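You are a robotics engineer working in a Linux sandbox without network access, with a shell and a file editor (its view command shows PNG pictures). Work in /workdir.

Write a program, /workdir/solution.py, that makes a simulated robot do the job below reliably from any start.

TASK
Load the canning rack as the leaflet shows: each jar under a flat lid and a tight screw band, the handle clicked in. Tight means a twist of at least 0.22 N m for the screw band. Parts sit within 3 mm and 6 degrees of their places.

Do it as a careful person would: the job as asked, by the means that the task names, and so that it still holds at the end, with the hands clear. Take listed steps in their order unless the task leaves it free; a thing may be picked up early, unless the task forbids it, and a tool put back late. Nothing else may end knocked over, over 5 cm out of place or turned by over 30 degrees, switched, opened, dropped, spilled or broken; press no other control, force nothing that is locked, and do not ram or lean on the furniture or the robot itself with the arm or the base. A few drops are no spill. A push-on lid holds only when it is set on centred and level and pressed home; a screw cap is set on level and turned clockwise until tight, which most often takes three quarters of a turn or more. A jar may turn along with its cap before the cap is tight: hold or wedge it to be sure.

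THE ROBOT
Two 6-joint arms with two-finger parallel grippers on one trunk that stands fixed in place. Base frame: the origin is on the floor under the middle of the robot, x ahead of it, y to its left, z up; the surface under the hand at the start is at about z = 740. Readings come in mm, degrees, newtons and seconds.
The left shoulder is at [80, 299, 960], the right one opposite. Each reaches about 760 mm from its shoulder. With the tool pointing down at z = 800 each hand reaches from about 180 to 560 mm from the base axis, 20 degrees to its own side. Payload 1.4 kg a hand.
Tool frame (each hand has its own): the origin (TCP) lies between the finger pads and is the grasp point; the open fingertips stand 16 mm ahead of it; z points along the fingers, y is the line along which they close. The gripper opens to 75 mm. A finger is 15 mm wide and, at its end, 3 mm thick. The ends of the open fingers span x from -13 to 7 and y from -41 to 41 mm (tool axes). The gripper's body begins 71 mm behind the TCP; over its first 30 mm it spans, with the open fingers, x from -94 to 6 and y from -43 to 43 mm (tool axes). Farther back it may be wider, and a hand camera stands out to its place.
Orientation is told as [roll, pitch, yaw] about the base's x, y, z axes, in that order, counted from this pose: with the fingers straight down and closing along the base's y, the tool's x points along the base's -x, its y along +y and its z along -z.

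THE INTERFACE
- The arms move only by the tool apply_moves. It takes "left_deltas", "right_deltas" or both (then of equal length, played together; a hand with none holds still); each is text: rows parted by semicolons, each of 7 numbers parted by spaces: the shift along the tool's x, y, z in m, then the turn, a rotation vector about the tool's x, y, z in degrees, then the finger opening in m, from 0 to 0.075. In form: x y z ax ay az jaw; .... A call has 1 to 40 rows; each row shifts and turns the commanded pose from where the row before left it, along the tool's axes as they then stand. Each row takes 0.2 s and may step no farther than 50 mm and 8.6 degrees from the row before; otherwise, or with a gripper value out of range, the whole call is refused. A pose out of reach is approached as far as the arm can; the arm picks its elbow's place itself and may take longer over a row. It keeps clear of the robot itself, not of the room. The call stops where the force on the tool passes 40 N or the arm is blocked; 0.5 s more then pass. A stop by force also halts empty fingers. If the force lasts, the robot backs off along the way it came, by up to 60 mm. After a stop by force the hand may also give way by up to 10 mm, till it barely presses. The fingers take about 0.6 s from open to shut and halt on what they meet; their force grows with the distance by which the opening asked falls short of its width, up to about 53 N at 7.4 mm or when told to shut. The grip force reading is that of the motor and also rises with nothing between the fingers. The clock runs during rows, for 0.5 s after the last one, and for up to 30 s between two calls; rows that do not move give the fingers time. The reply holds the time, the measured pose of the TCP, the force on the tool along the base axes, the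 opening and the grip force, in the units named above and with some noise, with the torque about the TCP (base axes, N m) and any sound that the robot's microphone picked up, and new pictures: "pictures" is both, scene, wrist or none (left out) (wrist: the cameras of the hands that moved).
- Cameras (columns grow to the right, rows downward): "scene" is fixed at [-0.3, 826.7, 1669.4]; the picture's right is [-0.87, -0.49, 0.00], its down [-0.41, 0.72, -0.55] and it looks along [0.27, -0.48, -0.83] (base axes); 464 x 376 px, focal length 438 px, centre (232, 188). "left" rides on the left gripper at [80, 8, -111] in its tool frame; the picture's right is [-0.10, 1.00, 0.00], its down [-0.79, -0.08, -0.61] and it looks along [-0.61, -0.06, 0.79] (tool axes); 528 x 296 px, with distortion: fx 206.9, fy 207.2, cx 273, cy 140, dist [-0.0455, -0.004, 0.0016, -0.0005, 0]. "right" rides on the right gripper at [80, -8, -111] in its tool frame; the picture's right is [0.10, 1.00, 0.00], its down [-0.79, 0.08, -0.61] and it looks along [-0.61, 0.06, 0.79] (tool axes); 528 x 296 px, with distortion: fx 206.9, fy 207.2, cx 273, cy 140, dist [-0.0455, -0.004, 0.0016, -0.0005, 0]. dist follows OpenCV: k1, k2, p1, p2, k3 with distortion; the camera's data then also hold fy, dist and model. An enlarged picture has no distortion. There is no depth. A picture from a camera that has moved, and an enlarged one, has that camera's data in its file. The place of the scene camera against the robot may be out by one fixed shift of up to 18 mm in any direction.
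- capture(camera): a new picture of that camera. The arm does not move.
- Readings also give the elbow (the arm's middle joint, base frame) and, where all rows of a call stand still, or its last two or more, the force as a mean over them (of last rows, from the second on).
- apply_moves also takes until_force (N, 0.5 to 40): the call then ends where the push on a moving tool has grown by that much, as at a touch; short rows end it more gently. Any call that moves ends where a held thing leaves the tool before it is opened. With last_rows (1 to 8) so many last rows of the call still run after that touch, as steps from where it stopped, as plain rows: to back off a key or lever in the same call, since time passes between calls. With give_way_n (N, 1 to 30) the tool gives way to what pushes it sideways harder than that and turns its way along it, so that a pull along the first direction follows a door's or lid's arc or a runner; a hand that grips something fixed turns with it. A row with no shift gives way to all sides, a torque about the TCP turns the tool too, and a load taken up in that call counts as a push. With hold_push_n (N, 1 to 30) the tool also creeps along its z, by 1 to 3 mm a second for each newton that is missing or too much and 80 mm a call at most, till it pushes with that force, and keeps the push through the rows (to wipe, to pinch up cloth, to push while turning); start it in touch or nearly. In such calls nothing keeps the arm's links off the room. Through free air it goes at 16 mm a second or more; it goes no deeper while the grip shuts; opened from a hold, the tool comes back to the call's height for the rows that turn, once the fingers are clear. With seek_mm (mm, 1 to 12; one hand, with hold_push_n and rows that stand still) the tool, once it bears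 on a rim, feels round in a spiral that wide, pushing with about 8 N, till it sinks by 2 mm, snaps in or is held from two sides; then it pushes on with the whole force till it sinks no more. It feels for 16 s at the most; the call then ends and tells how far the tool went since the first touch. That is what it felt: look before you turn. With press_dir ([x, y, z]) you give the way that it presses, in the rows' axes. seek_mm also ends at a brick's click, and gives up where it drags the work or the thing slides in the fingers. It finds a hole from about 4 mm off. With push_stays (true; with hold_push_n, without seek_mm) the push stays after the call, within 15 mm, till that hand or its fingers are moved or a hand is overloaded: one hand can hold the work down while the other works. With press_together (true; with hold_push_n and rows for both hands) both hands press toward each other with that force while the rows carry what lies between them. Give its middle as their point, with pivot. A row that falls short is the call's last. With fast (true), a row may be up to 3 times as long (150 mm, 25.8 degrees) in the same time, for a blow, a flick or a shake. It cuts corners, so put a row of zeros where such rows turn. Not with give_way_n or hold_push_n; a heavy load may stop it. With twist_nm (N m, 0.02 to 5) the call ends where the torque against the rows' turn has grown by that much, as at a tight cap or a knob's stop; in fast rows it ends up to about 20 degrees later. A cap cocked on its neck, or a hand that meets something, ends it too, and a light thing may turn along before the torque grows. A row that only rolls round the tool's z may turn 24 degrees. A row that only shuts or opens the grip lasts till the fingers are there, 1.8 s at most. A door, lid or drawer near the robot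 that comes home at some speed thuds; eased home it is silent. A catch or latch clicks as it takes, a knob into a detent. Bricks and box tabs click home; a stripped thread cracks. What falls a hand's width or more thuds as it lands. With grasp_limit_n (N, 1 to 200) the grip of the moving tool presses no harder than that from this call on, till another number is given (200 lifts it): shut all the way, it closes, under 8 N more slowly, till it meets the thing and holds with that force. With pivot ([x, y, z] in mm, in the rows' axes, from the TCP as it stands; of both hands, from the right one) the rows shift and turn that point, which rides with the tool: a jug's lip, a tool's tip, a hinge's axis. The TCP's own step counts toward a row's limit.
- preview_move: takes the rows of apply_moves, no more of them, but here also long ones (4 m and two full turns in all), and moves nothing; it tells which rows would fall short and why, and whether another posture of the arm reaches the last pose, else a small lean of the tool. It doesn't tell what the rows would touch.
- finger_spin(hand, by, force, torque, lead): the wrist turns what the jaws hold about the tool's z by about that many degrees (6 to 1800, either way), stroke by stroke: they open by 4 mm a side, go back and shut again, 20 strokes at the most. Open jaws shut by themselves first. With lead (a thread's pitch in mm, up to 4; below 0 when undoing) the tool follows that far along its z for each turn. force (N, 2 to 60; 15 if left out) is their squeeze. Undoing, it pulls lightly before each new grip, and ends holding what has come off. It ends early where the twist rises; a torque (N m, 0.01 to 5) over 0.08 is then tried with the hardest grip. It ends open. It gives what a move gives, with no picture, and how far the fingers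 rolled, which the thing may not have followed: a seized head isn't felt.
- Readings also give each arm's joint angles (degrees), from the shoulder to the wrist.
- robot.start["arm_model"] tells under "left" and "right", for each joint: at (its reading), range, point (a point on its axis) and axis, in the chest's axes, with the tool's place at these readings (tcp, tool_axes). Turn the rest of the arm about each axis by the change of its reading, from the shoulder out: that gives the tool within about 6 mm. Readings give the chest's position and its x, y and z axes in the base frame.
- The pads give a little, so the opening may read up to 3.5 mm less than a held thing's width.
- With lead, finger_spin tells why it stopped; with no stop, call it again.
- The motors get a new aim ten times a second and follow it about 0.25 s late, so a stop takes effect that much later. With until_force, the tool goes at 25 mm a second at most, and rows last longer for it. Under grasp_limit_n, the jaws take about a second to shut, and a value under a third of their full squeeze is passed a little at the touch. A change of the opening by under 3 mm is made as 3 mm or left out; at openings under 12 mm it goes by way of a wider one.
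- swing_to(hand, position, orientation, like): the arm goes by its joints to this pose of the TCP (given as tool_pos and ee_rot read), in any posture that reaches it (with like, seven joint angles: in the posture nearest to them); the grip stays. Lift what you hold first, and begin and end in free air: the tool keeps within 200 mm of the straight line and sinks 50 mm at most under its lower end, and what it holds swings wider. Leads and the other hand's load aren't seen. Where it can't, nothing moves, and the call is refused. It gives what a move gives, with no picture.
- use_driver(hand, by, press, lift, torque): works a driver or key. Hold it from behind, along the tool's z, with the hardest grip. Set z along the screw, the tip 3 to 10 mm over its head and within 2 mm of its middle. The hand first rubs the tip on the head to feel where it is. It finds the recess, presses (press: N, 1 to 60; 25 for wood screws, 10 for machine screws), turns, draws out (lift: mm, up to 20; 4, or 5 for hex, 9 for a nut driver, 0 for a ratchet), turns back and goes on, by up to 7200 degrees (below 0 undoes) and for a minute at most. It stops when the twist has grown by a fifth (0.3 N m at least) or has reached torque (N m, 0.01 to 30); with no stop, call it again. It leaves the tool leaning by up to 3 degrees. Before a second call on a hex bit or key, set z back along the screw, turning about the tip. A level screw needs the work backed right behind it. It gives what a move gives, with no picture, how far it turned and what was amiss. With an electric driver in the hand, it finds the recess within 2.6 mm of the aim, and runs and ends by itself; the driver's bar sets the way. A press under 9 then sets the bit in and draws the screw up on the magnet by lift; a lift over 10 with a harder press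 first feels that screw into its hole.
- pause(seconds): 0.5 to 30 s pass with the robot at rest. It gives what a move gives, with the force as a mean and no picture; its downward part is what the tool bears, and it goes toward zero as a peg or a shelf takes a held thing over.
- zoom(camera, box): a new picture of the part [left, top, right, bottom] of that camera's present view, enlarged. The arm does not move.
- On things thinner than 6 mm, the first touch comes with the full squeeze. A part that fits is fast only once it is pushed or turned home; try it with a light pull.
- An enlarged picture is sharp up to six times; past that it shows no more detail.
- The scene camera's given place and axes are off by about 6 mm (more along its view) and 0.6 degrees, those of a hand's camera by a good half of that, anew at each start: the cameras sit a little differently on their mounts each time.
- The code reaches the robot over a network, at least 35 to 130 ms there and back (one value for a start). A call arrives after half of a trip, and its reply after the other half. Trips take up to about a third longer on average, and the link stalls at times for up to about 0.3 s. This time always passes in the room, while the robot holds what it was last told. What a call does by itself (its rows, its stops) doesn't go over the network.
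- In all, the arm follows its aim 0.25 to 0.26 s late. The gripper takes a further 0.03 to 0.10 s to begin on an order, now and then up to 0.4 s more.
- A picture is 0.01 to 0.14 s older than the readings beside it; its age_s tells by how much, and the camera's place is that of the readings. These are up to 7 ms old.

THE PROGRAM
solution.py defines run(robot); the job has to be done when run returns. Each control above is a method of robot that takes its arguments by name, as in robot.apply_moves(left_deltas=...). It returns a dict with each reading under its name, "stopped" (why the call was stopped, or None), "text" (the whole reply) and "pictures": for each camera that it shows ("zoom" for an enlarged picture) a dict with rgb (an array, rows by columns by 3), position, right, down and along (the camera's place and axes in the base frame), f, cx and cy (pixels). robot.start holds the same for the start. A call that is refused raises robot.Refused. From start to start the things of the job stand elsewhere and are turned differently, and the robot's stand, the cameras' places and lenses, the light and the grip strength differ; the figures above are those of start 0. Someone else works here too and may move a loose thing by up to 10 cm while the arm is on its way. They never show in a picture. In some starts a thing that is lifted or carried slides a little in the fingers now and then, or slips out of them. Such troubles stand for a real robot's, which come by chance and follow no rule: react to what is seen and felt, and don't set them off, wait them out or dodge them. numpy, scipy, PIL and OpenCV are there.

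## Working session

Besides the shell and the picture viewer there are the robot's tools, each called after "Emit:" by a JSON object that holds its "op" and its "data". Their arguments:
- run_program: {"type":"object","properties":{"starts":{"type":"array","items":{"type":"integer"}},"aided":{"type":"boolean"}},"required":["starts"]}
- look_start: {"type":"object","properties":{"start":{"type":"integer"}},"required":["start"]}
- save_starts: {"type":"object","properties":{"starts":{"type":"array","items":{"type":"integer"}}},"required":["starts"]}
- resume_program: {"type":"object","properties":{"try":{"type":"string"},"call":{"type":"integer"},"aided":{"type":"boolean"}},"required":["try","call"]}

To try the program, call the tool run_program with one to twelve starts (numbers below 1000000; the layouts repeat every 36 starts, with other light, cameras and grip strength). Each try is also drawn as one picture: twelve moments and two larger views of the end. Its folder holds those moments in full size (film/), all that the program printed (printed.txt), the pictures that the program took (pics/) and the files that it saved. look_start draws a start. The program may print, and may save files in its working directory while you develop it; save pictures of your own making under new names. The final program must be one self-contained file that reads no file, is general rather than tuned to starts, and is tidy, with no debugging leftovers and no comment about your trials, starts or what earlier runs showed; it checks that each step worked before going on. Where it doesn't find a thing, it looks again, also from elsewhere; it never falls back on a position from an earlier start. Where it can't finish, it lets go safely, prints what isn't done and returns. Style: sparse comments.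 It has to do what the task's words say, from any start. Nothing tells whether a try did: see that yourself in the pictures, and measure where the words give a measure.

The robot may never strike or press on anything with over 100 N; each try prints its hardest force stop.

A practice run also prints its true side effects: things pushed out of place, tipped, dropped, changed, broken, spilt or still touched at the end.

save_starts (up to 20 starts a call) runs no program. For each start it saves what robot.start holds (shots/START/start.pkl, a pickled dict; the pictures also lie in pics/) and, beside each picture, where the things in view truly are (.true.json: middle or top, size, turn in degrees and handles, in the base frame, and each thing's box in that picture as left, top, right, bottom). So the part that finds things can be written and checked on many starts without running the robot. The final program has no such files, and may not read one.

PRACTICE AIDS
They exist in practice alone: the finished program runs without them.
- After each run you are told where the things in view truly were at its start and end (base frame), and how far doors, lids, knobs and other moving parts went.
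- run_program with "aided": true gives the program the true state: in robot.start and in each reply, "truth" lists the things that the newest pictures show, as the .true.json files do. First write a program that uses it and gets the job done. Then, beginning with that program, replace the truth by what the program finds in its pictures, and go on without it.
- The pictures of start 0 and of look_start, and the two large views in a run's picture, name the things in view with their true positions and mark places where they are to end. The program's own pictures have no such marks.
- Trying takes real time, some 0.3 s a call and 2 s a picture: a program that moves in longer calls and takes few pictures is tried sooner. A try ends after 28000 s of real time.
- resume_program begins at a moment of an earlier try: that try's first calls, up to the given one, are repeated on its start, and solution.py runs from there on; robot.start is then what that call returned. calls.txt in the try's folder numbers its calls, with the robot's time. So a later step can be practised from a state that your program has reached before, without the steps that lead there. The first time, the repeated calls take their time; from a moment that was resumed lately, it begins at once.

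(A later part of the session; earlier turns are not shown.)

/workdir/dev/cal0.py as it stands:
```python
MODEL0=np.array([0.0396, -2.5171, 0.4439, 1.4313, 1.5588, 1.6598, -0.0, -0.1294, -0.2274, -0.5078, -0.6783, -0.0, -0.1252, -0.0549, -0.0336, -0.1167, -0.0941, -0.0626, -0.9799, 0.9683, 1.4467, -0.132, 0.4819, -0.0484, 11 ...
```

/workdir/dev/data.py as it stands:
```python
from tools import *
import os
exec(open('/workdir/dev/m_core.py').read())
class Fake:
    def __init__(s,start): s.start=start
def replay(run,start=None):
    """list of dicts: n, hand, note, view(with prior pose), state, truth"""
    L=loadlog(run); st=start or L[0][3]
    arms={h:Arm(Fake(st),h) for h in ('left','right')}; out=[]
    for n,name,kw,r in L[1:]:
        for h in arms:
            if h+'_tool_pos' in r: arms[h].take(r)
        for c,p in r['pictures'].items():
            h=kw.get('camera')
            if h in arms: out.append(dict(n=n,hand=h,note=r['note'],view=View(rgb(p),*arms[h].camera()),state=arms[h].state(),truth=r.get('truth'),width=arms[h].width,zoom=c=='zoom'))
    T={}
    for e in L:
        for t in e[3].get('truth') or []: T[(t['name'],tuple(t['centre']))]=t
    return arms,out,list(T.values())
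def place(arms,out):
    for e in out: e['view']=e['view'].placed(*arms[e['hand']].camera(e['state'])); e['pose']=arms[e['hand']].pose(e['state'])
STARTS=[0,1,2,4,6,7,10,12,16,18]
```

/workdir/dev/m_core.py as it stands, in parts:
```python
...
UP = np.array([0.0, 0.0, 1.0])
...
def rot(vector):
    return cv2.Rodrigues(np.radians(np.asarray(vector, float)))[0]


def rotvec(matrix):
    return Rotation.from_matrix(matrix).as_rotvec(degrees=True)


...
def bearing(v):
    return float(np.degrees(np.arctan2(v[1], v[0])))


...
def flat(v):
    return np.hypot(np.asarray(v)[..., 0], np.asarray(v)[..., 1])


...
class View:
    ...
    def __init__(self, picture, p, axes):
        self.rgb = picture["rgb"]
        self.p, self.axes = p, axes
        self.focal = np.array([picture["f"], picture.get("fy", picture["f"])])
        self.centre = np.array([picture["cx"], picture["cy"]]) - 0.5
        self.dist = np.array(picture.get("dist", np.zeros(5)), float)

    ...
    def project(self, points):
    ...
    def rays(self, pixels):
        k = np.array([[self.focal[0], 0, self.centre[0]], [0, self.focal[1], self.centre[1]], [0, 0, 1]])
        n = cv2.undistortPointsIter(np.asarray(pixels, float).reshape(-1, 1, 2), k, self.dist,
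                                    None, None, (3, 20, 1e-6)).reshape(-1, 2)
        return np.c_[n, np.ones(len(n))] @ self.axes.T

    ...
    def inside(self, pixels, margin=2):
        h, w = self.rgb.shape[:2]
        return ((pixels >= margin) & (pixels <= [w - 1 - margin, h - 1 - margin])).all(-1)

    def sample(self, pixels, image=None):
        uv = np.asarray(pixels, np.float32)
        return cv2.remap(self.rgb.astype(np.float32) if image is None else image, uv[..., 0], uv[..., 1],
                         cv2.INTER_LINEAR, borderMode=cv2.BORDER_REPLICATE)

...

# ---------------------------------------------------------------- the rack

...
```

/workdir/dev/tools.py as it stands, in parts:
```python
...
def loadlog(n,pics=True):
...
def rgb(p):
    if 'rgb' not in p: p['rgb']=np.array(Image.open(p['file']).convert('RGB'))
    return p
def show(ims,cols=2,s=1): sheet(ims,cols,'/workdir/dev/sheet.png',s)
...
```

View /workdir/dev/sheet.png

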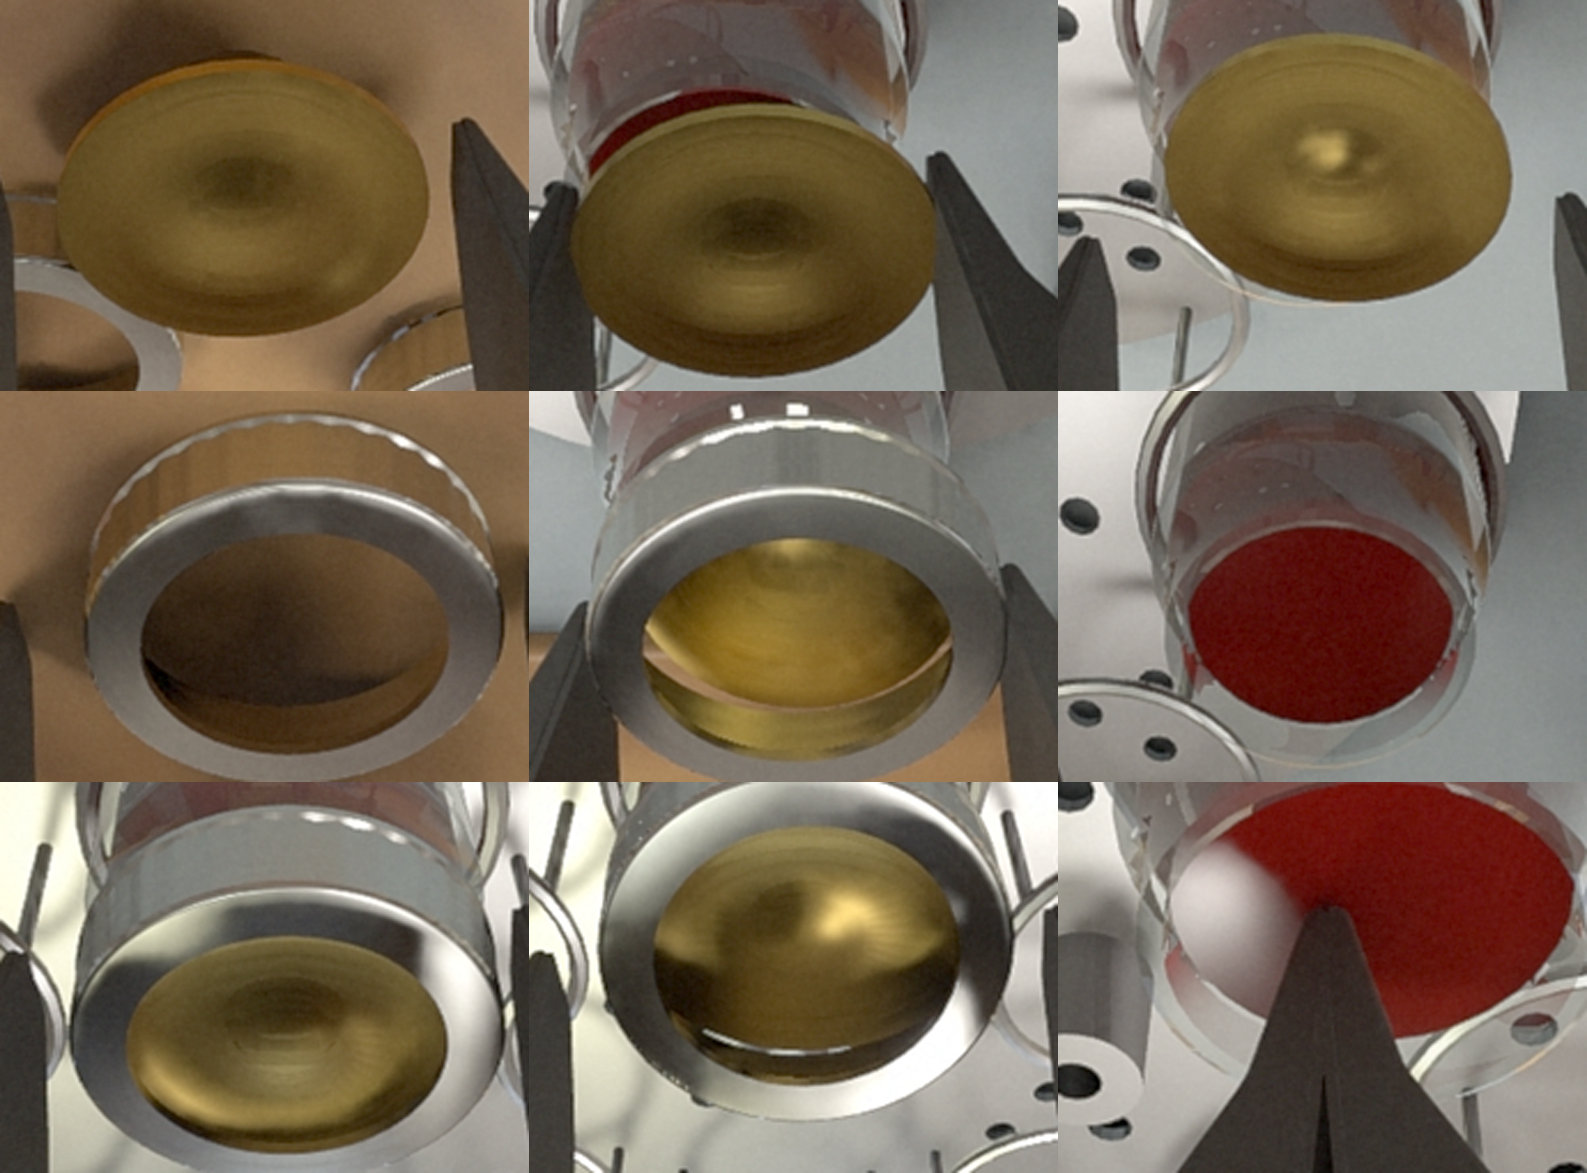

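```bash
cd /workdir/dev; cat > m_vis.py <<'EOF'


# ---------------------------------------------------------------- round things

# Outlines about the middle of a thing's top: radius, height, the side on which the circle shows
OUTLINE = {
    "jar": [(20.5, -6.0, -1), (21.5, 0.0, 1)],
    "lid": [(24.5, 0.0, -1), (24.5, -2.4, 1)],
    "band": [(20.0, 0.0, 0), (27.2, -0.5, -1)],
}
RINGS = {"jar": (-5.0, [20.5]), "lid": (-1.0, [24.5]), "band": (0.0, [20.0, 27.0])}
TONE_WEIGHTS = {"jar": (0.5, 1.0, 0.3), "lid": (0.6, 1.0, 1.0), "band": (1.0, 1.0, 1.0)}


def tones(rgb):
    """Brightness, redness and yellowness, in which edges count alike in shade and in glare."""
    r, g, b = np.moveaxis(np.log(np.asarray(rgb, np.float32) + 12), -1, 0)
    return np.stack([(r + g + b) / 3, 1.4 * (r - g), 1.4 * (g - b)], -1)


def ring_kernel(radius):
    i, j = np.mgrid[-31:32, -31:32].astype(np.float32)
    weight = np.exp(-0.5 * ((np.hypot(i, j) - radius) / 0.8) ** 2)
    angle = 2 * np.arctan2(j, i)
    return np.array([weight * np.cos(angle), weight * np.sin(angle), weight]) / weight.sum()


def ring_map(view, kind, centre, half):
    """For each place round centre: how well the edges there run in this kind's circles."""
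    height, radii = RINGS[kind]
    top, valid, grid = view.from_above(centre + height * UP, half + 30)
    t = cv2.GaussianBlur(tones(top) * np.float32(TONE_WEIGHTS[kind]), (0, 0), 0.8)
    gi, gj = (cv2.Sobel(t, -1, *d) / 8 for d in ((0, 1), (1, 0)))
    power = (gi * gi + gj * gj).sum(-1) + 0.025 ** 2
    valid = ndimage.binary_erosion(valid, iterations=2).astype(np.float32)
    fields = [valid * (gi * gi - gj * gj).sum(-1) / power, valid * 2 * (gi * gj).sum(-1) / power, valid]
    kernel = sum(ring_kernel(r) for r in radii) / len(radii)
    a, b, seen = (cv2.filter2D(f, -1, k.astype(np.float32))[30:-30, 30:-30] for f, k in zip(fields, kernel))
    return (a + b) / np.maximum(seen, 0.7), seen, grid[30:-30, 30:-30] - height * UP


def circle(centre, axes, radius, degrees):
    a = np.radians(degrees)
    return centre + radius * (np.cos(a)[:, None] * axes[:, 0] + np.sin(a)[:, None] * axes[:, 1])


def find_edges(view, pixels, normals, reach, weights):
    """Offsets along the normals to the best edges nearby, and how clear they are."""
    offsets = np.arange(-reach - 1, reach + 1.1, 0.5)
    grid = pixels[:, None] + offsets[None, :, None] * normals[:, None]
    along = np.c_[-normals[:, 1], normals[:, 0]]
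    colour = sum(view.sample(grid + s * along[:, None], 0.7) for s in (-2, -1, 0, 1, 2)) / 5
    t = tones(colour) * weights
    steps = np.linalg.norm(t[:, 4:] - t[:, :-4], axis=-1) * view.free(grid[:, 2:-2])
    offsets, rows = offsets[2:-2], np.arange(len(pixels))
    k = np.clip((steps * np.exp(-0.5 * (offsets / reach) ** 2)).argmax(1), 2, len(offsets) - 3)
    # the edge lies where the colour itself is half way, not its logarithm
    window = colour[rows[:, None], k[:, None] + np.arange(-2, 7).clip(-k[:, None], len(offsets) + 3 - k[:, None])]
    change = window[:, -1] - window[:, 0]
    share = ((window - window[:, :1]) * change[:, None]).sum(-1) / ((change ** 2).sum(-1)[:, None] + 1e-6)
    shift = np.clip(0.5 * (4.5 - share.clip(0, 1).sum(1)), -1, 1)
    return offsets[k] + shift, np.clip(steps[rows, k] / 0.2 - 0.25, 0, 1)


def fit_outline(view, kind, centre, spread, axes=np.eye(3), lean=0.01):
    """Place and axes of a round thing whose outline lies within some pixels of the guess, and the share seen."""
    degrees = np.arange(0, 360, 3.0)
    prior = np.r_[np.broadcast_to(spread, 3), lean, lean]
    scale = view.focal[0] / np.linalg.norm(centre - view.p)
    x = np.zeros(5)
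    for reach in (3.0 * scale, 2.0 * scale, 1.2 * scale, 3, 2.5):
        def outline(v):
            turned = rot([v[3], v[4], 0]) @ axes
            return np.array([circle(centre + v[:3] + h * turned[:, 2], turned, r, degrees) for r, h, _ in OUTLINE[kind]])

        points = outline(x)
        facing = np.sign(((view.p - points) * (points - points.mean(1, keepdims=True))).sum(-1))
        shown = np.array([(side == 0) | (f == side) for f, (_, _, side) in zip(facing, OUTLINE[kind])])
        pixels = view.project(points)
        along = (np.roll(pixels, -1, 1) - np.roll(pixels, 1, 1))[shown]
        normals = np.c_[along[:, 1], -along[:, 0]] / (np.linalg.norm(along, axis=1, keepdims=True) + 1e-9)
        pixels = pixels[shown]
        slopes = np.array([((view.project(outline(x + 0.1 * e))[shown] - pixels) * normals).sum(1) / 0.1 for e in np.eye(5)]).T
        found, clear = find_edges(view, pixels, normals, max(reach, 2.5), TONE_WEIGHTS[kind])
        step, noise = np.zeros(5), 0.6 + 0.3 * scale
        for width in np.geomspace(max(reach, 2), max(reach / 4, 0.6), 6):
            weight = clear / (1 + ((found - slopes @ step) / width) ** 2) ** 2 / noise ** 2
            step = np.linalg.solve(slopes.T * weight @ slopes + np.diag(prior ** -2.0), slopes.T @ (weight * found) - x / prior ** 2)
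        x = x + step
    hits = (np.abs(found - slopes @ step) < 0.7 + 0.1 * scale) & (clear > 0.2)
    return centre + x[:3], rot([x[3], x[4], 0]) @ axes, hits.mean()


def measure(view, kind, guess, within=12, depth=4.0, lean=0.01):
    score, _, grid = ring_map(view, kind, guess, within)
    start = grid[np.unravel_index(score.argmax(), score.shape)]
    return fit_outline(view, kind, start, [20, 20, depth], lean=lean)
EOF
python - <<'EOF'
s=open('m_core.py').read()
old=s[s.index("    def sample(self"):s.index("# ---------------------------------------------------------------- the rack")]
new='''    def free(self, pixels):
        return self.inside(pixels)

    def sample(self, pixels, blur=0.0):
        if blur not in self.blurred:
            image = self.rgb.astype(np.float32)
            self.blurred[blur] = cv2.GaussianBlur(image, (0, 0), blur) if blur else image
        uv = np.asarray(pixels, np.float32)
        return cv2.remap(self.blurred[blur], uv[..., 0], uv[..., 1], cv2.INTER_LINEAR, borderMode=cv2.BORDER_REPLICATE)

    def from_above(self, centre, half, step=1.0):
        """The picture as seen from straight above on the level of centre, and where it is valid."""
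        g = np.arange(-half, half + step / 2, step)
        grid = np.stack(np.broadcast_arrays(centre[0] + g[:, None], centre[1] + g[None], centre[2]), -1)
        pixels = self.project(grid)
        blur = round(0.3 * step * self.focal[0] / np.linalg.norm(centre - self.p), 1)
        return self.sample(pixels, blur if blur > 0.4 else 0.0), self.free(pixels), grid


'''
s=s.replace(old,new).replace('''        self.rgb = picture["rgb"]
''','''        self.rgb, self.blurred = picture["rgb"], {}
''')
open('m_core.py','w').write(s)
EOF
cat >> data.py <<'EOF'
exec(open('/workdir/dev/m_vis.py').read())
def draw(view,kind,c,axes=np.eye(3),im=None,k=2,col=(0,255,0)):
    if im is None: im=cv2.resize((255*(view.rgb/255)**.7).astype(np.uint8),None,fx=k,fy=k,interpolation=cv2.INTER_CUBIC)
    for r,h,side in OUTLINE[kind]:
        P=circle(c+h*axes[:,2],axes,r,np.arange(0,360,9.)); f=np.sign(((view.p-P)*(P-P.mean(0))).sum(-1))
        for p in view.project(P[(side==0)|(f==side)]): cv2.circle(im,tuple(np.rint((p+.5)*k-.5).astype(int)),1,col,-1)
    return im
def crop(view,im,c,k=2,r=42,size=260):
    p=(view.project(c)+.5)*k; h=r*view.focal[0]/np.linalg.norm(c-view.p)*k
    return cv2.warpAffine(im,np.array([[size/2/h,0,size/2-p[0]*size/2/h],[0,size/2/h,size/2-p[1]*size/2/h]]),(size,size),flags=cv2.INTER_AREA)
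TOP={'jar':37,'lid':2.5,'band':7}; NAME={'jar':'filled jelly jar','lid':'flat jar lid','band':'screw band'}
EOF
cat > b8.py <<'EOF'
from data import *
exec(open('cal0.py').read())
M=pickle.load(open('M16.pkl','rb'))
st=loadlog(9)[0][3]; ims=[]
for run,items in ((9,[(23,'jar'),(38,'lid'),(44,'lid'),(49,'lid'),(63,'band'),(106,'jar'),(110,'jar'),(114,'jar'),(116,'jar')]),(10,[(4,'lid'),(11,'lid'),(13,'lid'),(17,'lid'),(21,'lid'),(28,'lid'),(32,'band'),(35,'band'),(37,'band'),(41,'band'),(47,'band'),(55,'band'),(66,'band'),(88,'band'),(107,'band')]),(13,[(27,'band'),(56,'band'),(84,'band')])):
    arms,out,T=replay(run,st); arms['left'].model=M[0,'left']; place(arms,out); E={e['n']:e for e in out}
    for n,kind in items:
        e=E.get(n) or E[n+1]; v=e['view']; tcp=e['pose'][0]
        t=min([t for t in e['truth'] if t['name']==NAME[kind]],key=lambda t:np.linalg.norm(t['centre']-tcp)); c0=np.array(t['centre'])+[0,0,TOP[kind]]
        c,A,q=measure(v,kind,c0,depth=10,lean=.01 if kind=='jar' else 10)
        print(run,n,kind,c-c0,'tilt',round(np.degrees(np.arccos(A[2,2])),1),t['tilt'],round(q,2),'tool',e['pose'][1].T@(c-tcp))
        ims.append(crop(v,draw(v,kind,c,A),c))
show(ims,7,1)
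EOF
python b8.py
```

```text
9 23 jar [ 2.29  2.09 -7.85] tilt 0.0 0 0.78 tool [ 5.44 -0.8  43.91]
9 38 lid [-0.84  1.02 -3.64] tilt 0.8 1 0.95 tool [-6.76  0.31 12.08]
9 44 lid [-0.27  1.21 -2.67] tilt 1.5 2 0.94 tool [-6.63  0.29 11.91]
9 49 lid [-0.75  2.06 -1.76] tilt 3.4 3 0.97 tool [-4.16 -0.47 25.15]
9 63 band [-2.07  1.03 -0.7 ] tilt 0.8 2 0.91 tool [0.01 0.49 8.95]
9 106 jar [-0.12  3.18 -6.58] tilt 0.0 0 0.57 tool [ 0.62 -1.86 13.21]
9 110 jar [ 2.17  2.04 -7.67] tilt 0.0 0 0.55 tool [-1.4   2.52 14.64]
9 114 jar [ 1.95 -1.24 -8.21] tilt 0.0 0 0.48 tool [ 1.78  5.13 14.5 ]
9 116 jar [ 0.14 -1.77 -8.64] tilt 0.0 0 0.52 tool [ 3.77  4.71 14.34]
10 4 lid [ 0.76 -1.85 -2.21] tilt 0.7 0 0.99 tool [ 1.1   2.51 23.58]
10 11 lid [ 1.45 -1.56 -1.63] tilt 0.6 0 0.95 tool [-0.07  2.75  5.62]
10 13 lid [ 2.13 -2.44 -2.34] tilt 1.1 0 0.95 tool [-2.76  0.43  6.71]
10 17 lid [-1.07  0.43 -2.56] tilt 0.9 1 0.92 tool [-2.74  0.34  6.73]
10 21 lid [-0.49  0.62 -2.47] tilt 8.6 8 0.96 tool [-3.32  3.55 13.91]
10 28 lid [ 0.31 -0.08 -2.09] tilt 6.1 6 1.0 tool [ 5.6   1.99 23.9 ]
10 32 band [-0.88  0.54 -2.98] tilt 0.7 0 1.0 tool [ 3.83  4.82 27.03]
10 35 band [-0.19  0.97 -2.99] tilt 0.7 0 0.97 tool [1.56 3.7  3.86]
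10 37 band [-0.06  1.29 -2.95] tilt 0.7 0 0.94 tool [1.99 0.48 3.53]
10 41 band [-1.49  1.32 -1.17] tilt 0.4 1 0.93 tool [2.07 0.5  3.4 ]
10 47 band [-1.61  1.02 -0.77] tilt 0.3 1 0.92 tool [2.18 0.49 3.18]
10 55 band [-2.69  0.12 -1.41] tilt 1.7 1 0.92 tool [1.8  0.39 2.33]
10 66 band [-0.36  2.45 -2.03] tilt 10.7 10 0.94 tool [5.18 1.94 7.94]
10 88 band [-0.17  1.26 -1.5 ] tilt 1.1 0 0.91 tool [-1.88  0.2   4.65]
10 107 band [-1.04  3.39 -1.75] tilt 1.1 0 0.9 tool [ 1.2  -1.   -0.48]
13 27 band [-0.26  1.21 -1.05] tilt 1.2 0 0.93 tool [-0.49  2.48 -3.99]
13 56 band [-0.15  1.6  -1.15] tilt 1.3 0 0.94 tool [-0.98  0.65 -8.01]
13 84 band [ 0.31  1.91 -1.28] tilt 1.2 0 0.75 tool [ -1.93   0.6  -13.34]
```

View /workdir/dev/sheet.png

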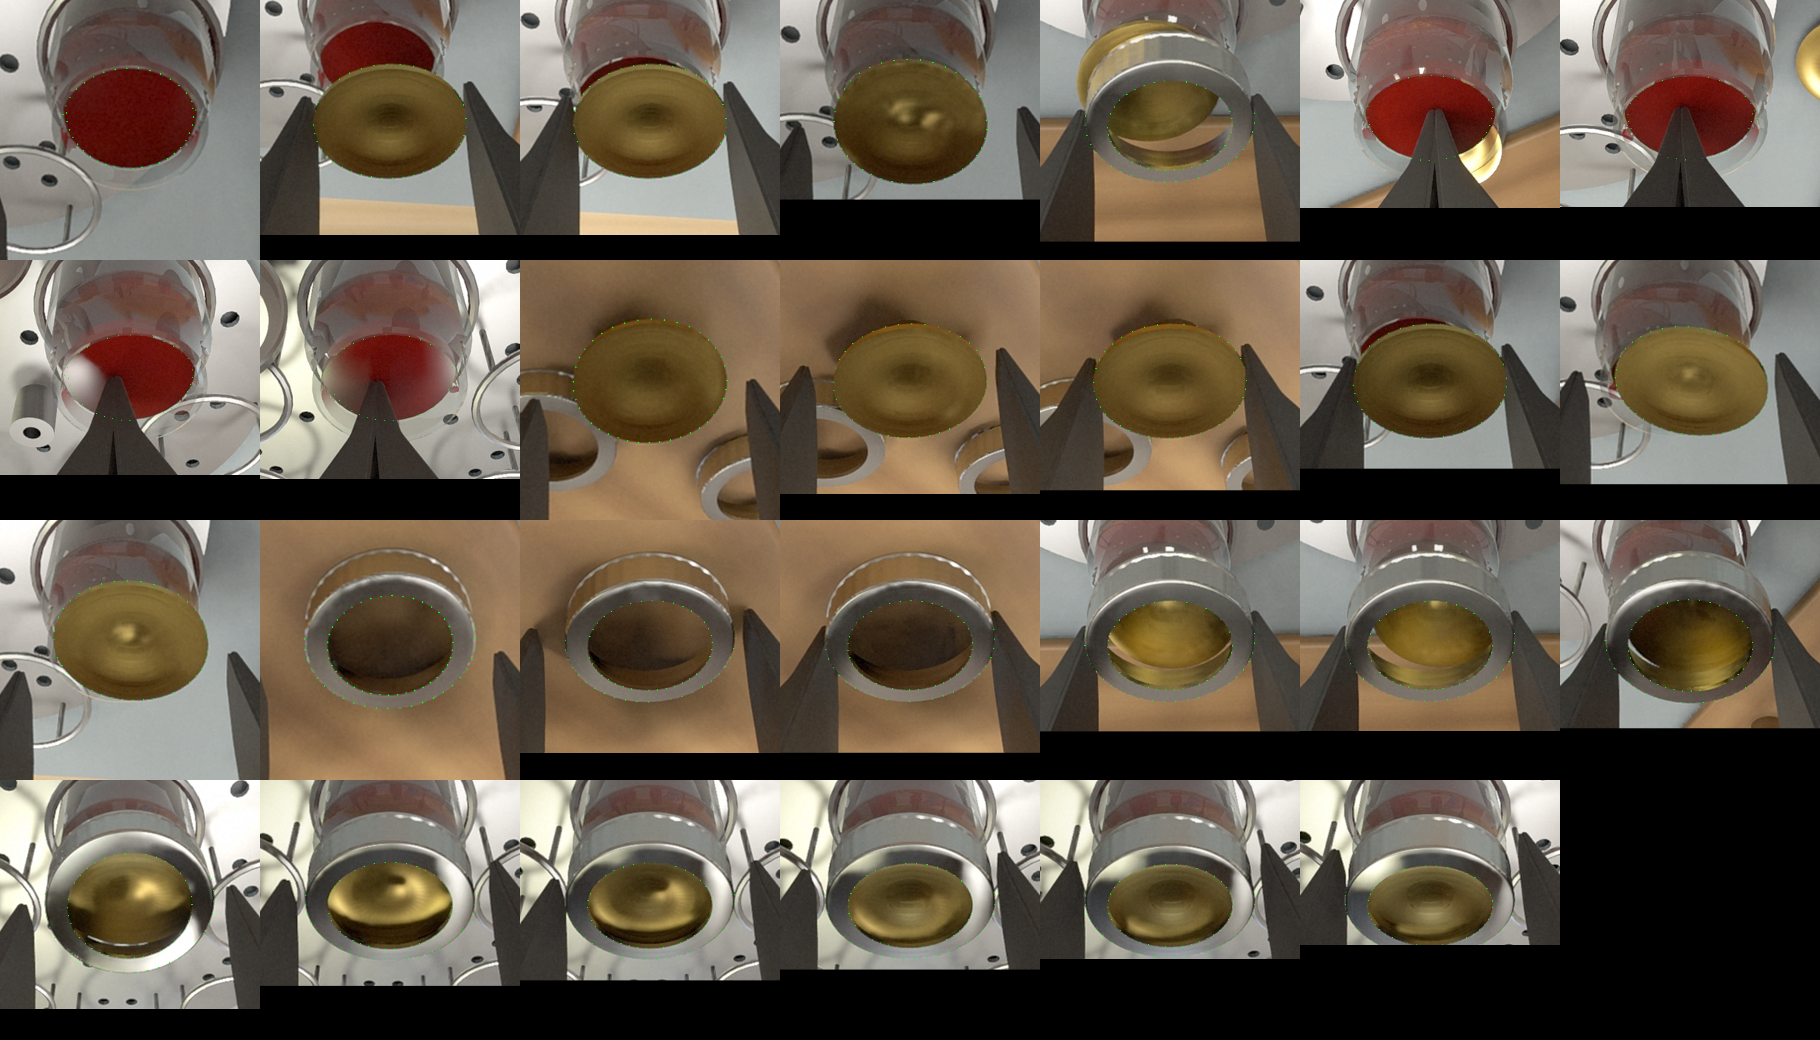

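```bash
cd /workdir/dev; cat > b9.py <<'EOF'
from data import *
M=pickle.load(open('M16.pkl','rb'))
st=loadlog(9)[0][3]; ims=[]
for O in ([(20.5,-6,0)],):
  OUTLINE['jar']=O
  for run,items in ((9,[(23,'jar'),(106,'jar'),(110,'jar'),(114,'jar'),(116,'jar')]),):
    arms,out,T=replay(run,st); arms['left'].model=M[0,'left']; place(arms,out); E={e['n']:e for e in out}
    for n,kind in items:
        e=E.get(n) or E[n+1]; v=e['view']; tcp=e['pose'][0]
        t=min([t for t in e['truth'] if t['name']==NAME[kind]],key=lambda t:np.linalg.norm(t['centre']-tcp)); c0=np.array(t['centre'])+[0,0,TOP[kind]]
        for lean in (.01,10):
            c,A,q=measure(v,kind,c0,depth=10,lean=lean)
            print(run,n,kind,c-c0,'tilt',rotvec(A),round(q,2),'view',(c-v.p))
        ims.append(crop(v,draw(v,kind,c,A),c,size=400))
  for s in (0,6,12):
    arms,out,T=replay((16,s)); arms['left'].model=M[s,'left']; place(arms,out)
    for e in out:
        if e['note']=='tile' and e['hand']=='left':
            v=e['view']
            for t in T:
                c0=np.array(t['centre'])+[0,0,37]
                if 'jelly' in t['name'] and v.inside(v.project(c0),40):
                    c,A,q=measure(v,'jar',c0,depth=15,lean=10)
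                    if q>.7: print(s,e['n'],c-c0,'tilt',rotvec(A),round(q,2),'view',(c-v.p).round()); ims.append(crop(v,draw(v,kind,c,A),c,size=400))
show(ims[:10],5,.9)
EOF
python b9.py
```

```text
9 23 jar [-2.8   1.58 -1.97] tilt [0. 0. 0.] 0.8 view [  93.53   10.15 -133.29]
9 23 jar [ 1.35  1.97 -3.44] tilt [-0.67  7.83  0.  ] 0.89 view [  97.69   10.54 -134.77]
9 106 jar [-2.5  -1.18 -2.45] tilt [0. 0. 0.] 0.72 view [  40.49   85.76 -103.58]
9 106 jar [-2.31 -1.18 -2.7 ] tilt [0.89 0.41 0.  ] 0.71 view [  40.68   85.76 -103.83]
9 110 jar [-3.63  1.48 -2.97] tilt [-0.  0.  0.] 0.73 view [  95.98    9.23 -103.49]
9 110 jar [-3.79  1.47 -2.74] tilt [-0.05  0.32  0.  ] 0.73 view [  95.82    9.22 -103.26]
9 114 jar [-1.99  3.27 -3.02] tilt [-0.  0.  0.] 0.78 view [  55.74  -75.33 -102.72]
9 114 jar [-1.99  3.62 -2.67] tilt [-0.41  0.95  0.  ] 0.8 view [  55.74  -74.98 -102.38]
9 116 jar [-2.71 -1.81 -6.19] tilt [0. 0. 0.] 0.24 view [   7.71  -98.09 -104.79]
9 116 jar [-0.83  1.74 -0.9 ] tilt [7.9  4.63 0.  ] 0.54 view [  9.6  -94.55 -99.51]
0 14 [-6.1  -1.21 -3.06] tilt [-1.17 -1.16  0.  ] 0.82 view [ 143.   95. -259.]
0 15 [-7.39 -0.2  -0.18] tilt [-8.15 -0.09  0.  ] 0.92 view [ -14.  172. -256.]
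0 15 [-7.14 -0.77 -2.16] tilt [0.67 0.65 0.  ] 0.78 view [ 127.  209. -258.]
0 16 [-7.6  -1.22 -1.26] tilt [-0.2   0.09  0.  ] 0.72 view [ 127.  209. -257.]
0 20 [-8.32 -1.62  7.78] tilt [1.61 0.02 0.  ] 0.92 view [  49.  203. -247.]
6 14 [ 0.22  1.46 -2.93] tilt [-2.32  1.25  0.  ] 0.74 view [ 211.   90. -266.]
6 21 [ 1.62  8.43 -6.35] tilt [-6.48  4.56  0.  ] 0.92 view [ 122.  208. -270.]
12 14 [-0.97  0.46  2.88] tilt [-3.66  7.6   0.  ] 0.96 view [ 126.   98. -257.]
12 14 [-3.41  0.16  1.41] tilt [0.35 0.06 0.  ] 0.92 view [ 217.   70. -259.]
12 14 [-2.95  0.31  1.13] tilt [0.21 0.21 0.  ] 0.83 view [ 250.  -18. -259.]
12 20 [-1.97  1.74  0.96] tilt [ 0.19 -0.94  0.  ] 0.87 view [ 136.    3. -259.]
12 21 [-2.65  9.79 -3.79] tilt [-5.88  1.81  0.  ] 0.71 view [  32.  218. -263.]
12 21 [-3.71  4.12  0.97] tilt [-2.17 -1.21  0.  ] 0.78 view [ 123.  184. -259.]
12 21 [-2.17  3.34  0.5 ] tilt [-1.72 -0.36  0.  ] 0.82 view [ 158.   95. -259.]
```

View /workdir/dev/sheet.png

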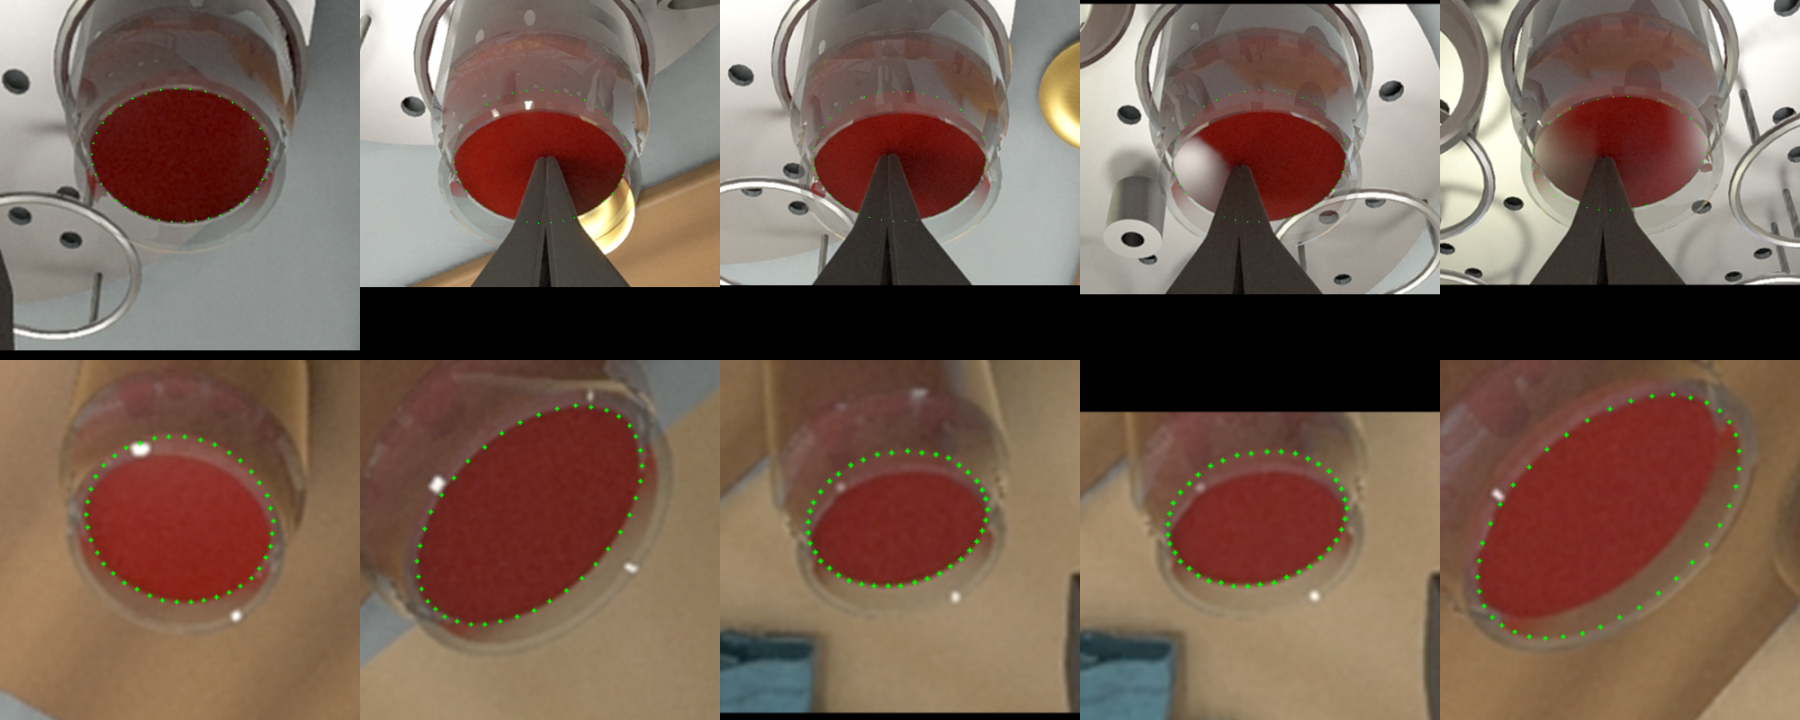

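```bash
cd /workdir/dev; python - <<'EOF'
s=open('m_vis.py').read()
a=s.index("# Outlines about"); b=s.index("RINGS =")
s=s[:a]+'''# Circles about the middle of a thing's top: radius, height, and how far a point may face the camera to show
OUTLINE = {
    "jar": [(20.5, -6.5, -1, 0.3), (22.3, 0.0, 0.6, 1)],
    "lid": [(24.5, 0.0, -1, 0.2), (24.5, -2.4, 0.2, 1)],
    "band": [(20.0, 0.0, -1, 1), (27.2, -0.5, -1, 0.1)],
}
'''+s[b:]
s=s.replace("for r, h, _ in OUTLINE[kind]])","for r, h, *_ in OUTLINE[kind]])")
s=s.replace('''        facing = np.sign(((view.p - points) * (points - points.mean(1, keepdims=True))).sum(-1))
        shown = np.array([(side == 0) | (f == side) for f, (_, _, side) in zip(facing, OUTLINE[kind])])
''','')
s=s.replace('''    x = np.zeros(5)
    for reach''','''    facing = np.cos(np.radians(degrees - bearing((view.p - centre) @ axes)))
    shown = np.array([(facing >= low) & (facing <= high) for _, _, low, high in OUTLINE[kind]])
    x = np.zeros(5)
    for reach''')
s=s.replace("    hits = (np.abs(found","    global DBG; DBG = (pixels + normals * found[:, None], np.nonzero(shown)[0], clear * (np.abs(found - slopes @ step) < 2))\n    hits = (np.abs(found")
open('m_vis.py','w').write(s)
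s=open('data.py').read()
s=s.replace("for r,h,side in OUTLINE[kind]:","for r,h,lo,hi in OUTLINE[kind]:").replace("f=np.sign(((view.p-P)*(P-P.mean(0))).sum(-1))","f=np.cos(np.radians(np.arange(0,360,9.)-bearing((view.p-c)@axes)))").replace("P[(side==0)|(f==side)]","P[(f>=lo)&(f<=hi)]")
open('data.py','w').write(s)
EOF
cat > b10.py <<'EOF'
from data import *
M=pickle.load(open('M16.pkl','rb'))
st=loadlog(9)[0][3]; E={}
for run in (7,8,9,10,13):
    arms,out,T=replay(run,st); arms['left'].model=M[0,'left']; place(arms,out)
    for e in out: E[run,e['n']]=e
sets={'jar':[(9,23),(9,106),(9,108),(9,110),(9,112),(9,114)]+[k for k in E if k[0]==7 and E[k]['zoom']],'lid':[(9,38),(9,44),(9,49),(10,4),(10,11),(10,13),(10,17),(10,21),(10,28)],'band':[(10,n) for n in (32,35,37,41,47,55,66,88,107)]+[(13,27),(13,56)]}
for kind,keys in sets.items():
  for it in range(2):
    obs=[]
    for k in keys:
        e=E[k]; v=e['view']; tcp=e['pose'][0]
        t=min([t for t in e['truth'] if t['name']==NAME[kind]],key=lambda t:np.linalg.norm(t['centre']-tcp)); c0=np.array(t['centre'])+[0,0,TOP[kind]]
        c,A,q=measure(v,kind,c0,depth=10,lean=.5 if kind=='jar' else 10)
        px,ci,w=DBG
        if q>.5: obs.append((v,c,A,v.rays(px[w>.3]),ci[w>.3])); 
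        if it: print(k,kind,c-c0,round(q,2),rotvec(A).round(1))
    O=np.array(OUTLINE[kind])
    free={'jar':[(1,0),(0,1)],'lid':[(1,1)],'band':[(1,0),(1,1)]}[kind]
    def mis(x):
        G=O.copy()
        for i,f in enumerate(free): G[f]+=x[i]
        out=[]
        for i,(v,c,A,R,ci) in enumerate(obs):
            y=x[len(free)+5*i:][:5]; B=rot([y[3],y[4],0])@A; o=(v.p-c-y[:3])@B; d=R@B
            P=o+d*((G[ci,1]-o[2])/d[:,2])[:,None]; out.append((flat(P)-G[ci,0])/.1); out.append(rotvec(B)[:2]/(.5 if kind=='jar' else 20))
        return np.concatenate(out)
    r=least_squares(mis,np.zeros(len(free)+5*len(obs)),loss='cauchy')
    for i,f in enumerate(free): O[f]+=r.x[i]
    OUTLINE[kind]=O.tolist(); print(kind,O[:,:2].ravel(),np.median(np.abs(r.fun))*.1)
print({t['name']:t['size'] for t in T})
EOF
python b10.py
```

```text
Traceback (most recent call last):
  File "/workdir/dev/b10.py", line 15, in <module>
    px,ci,w=DBG
            ^^^
NameError: name 'DBG' is not defined
```

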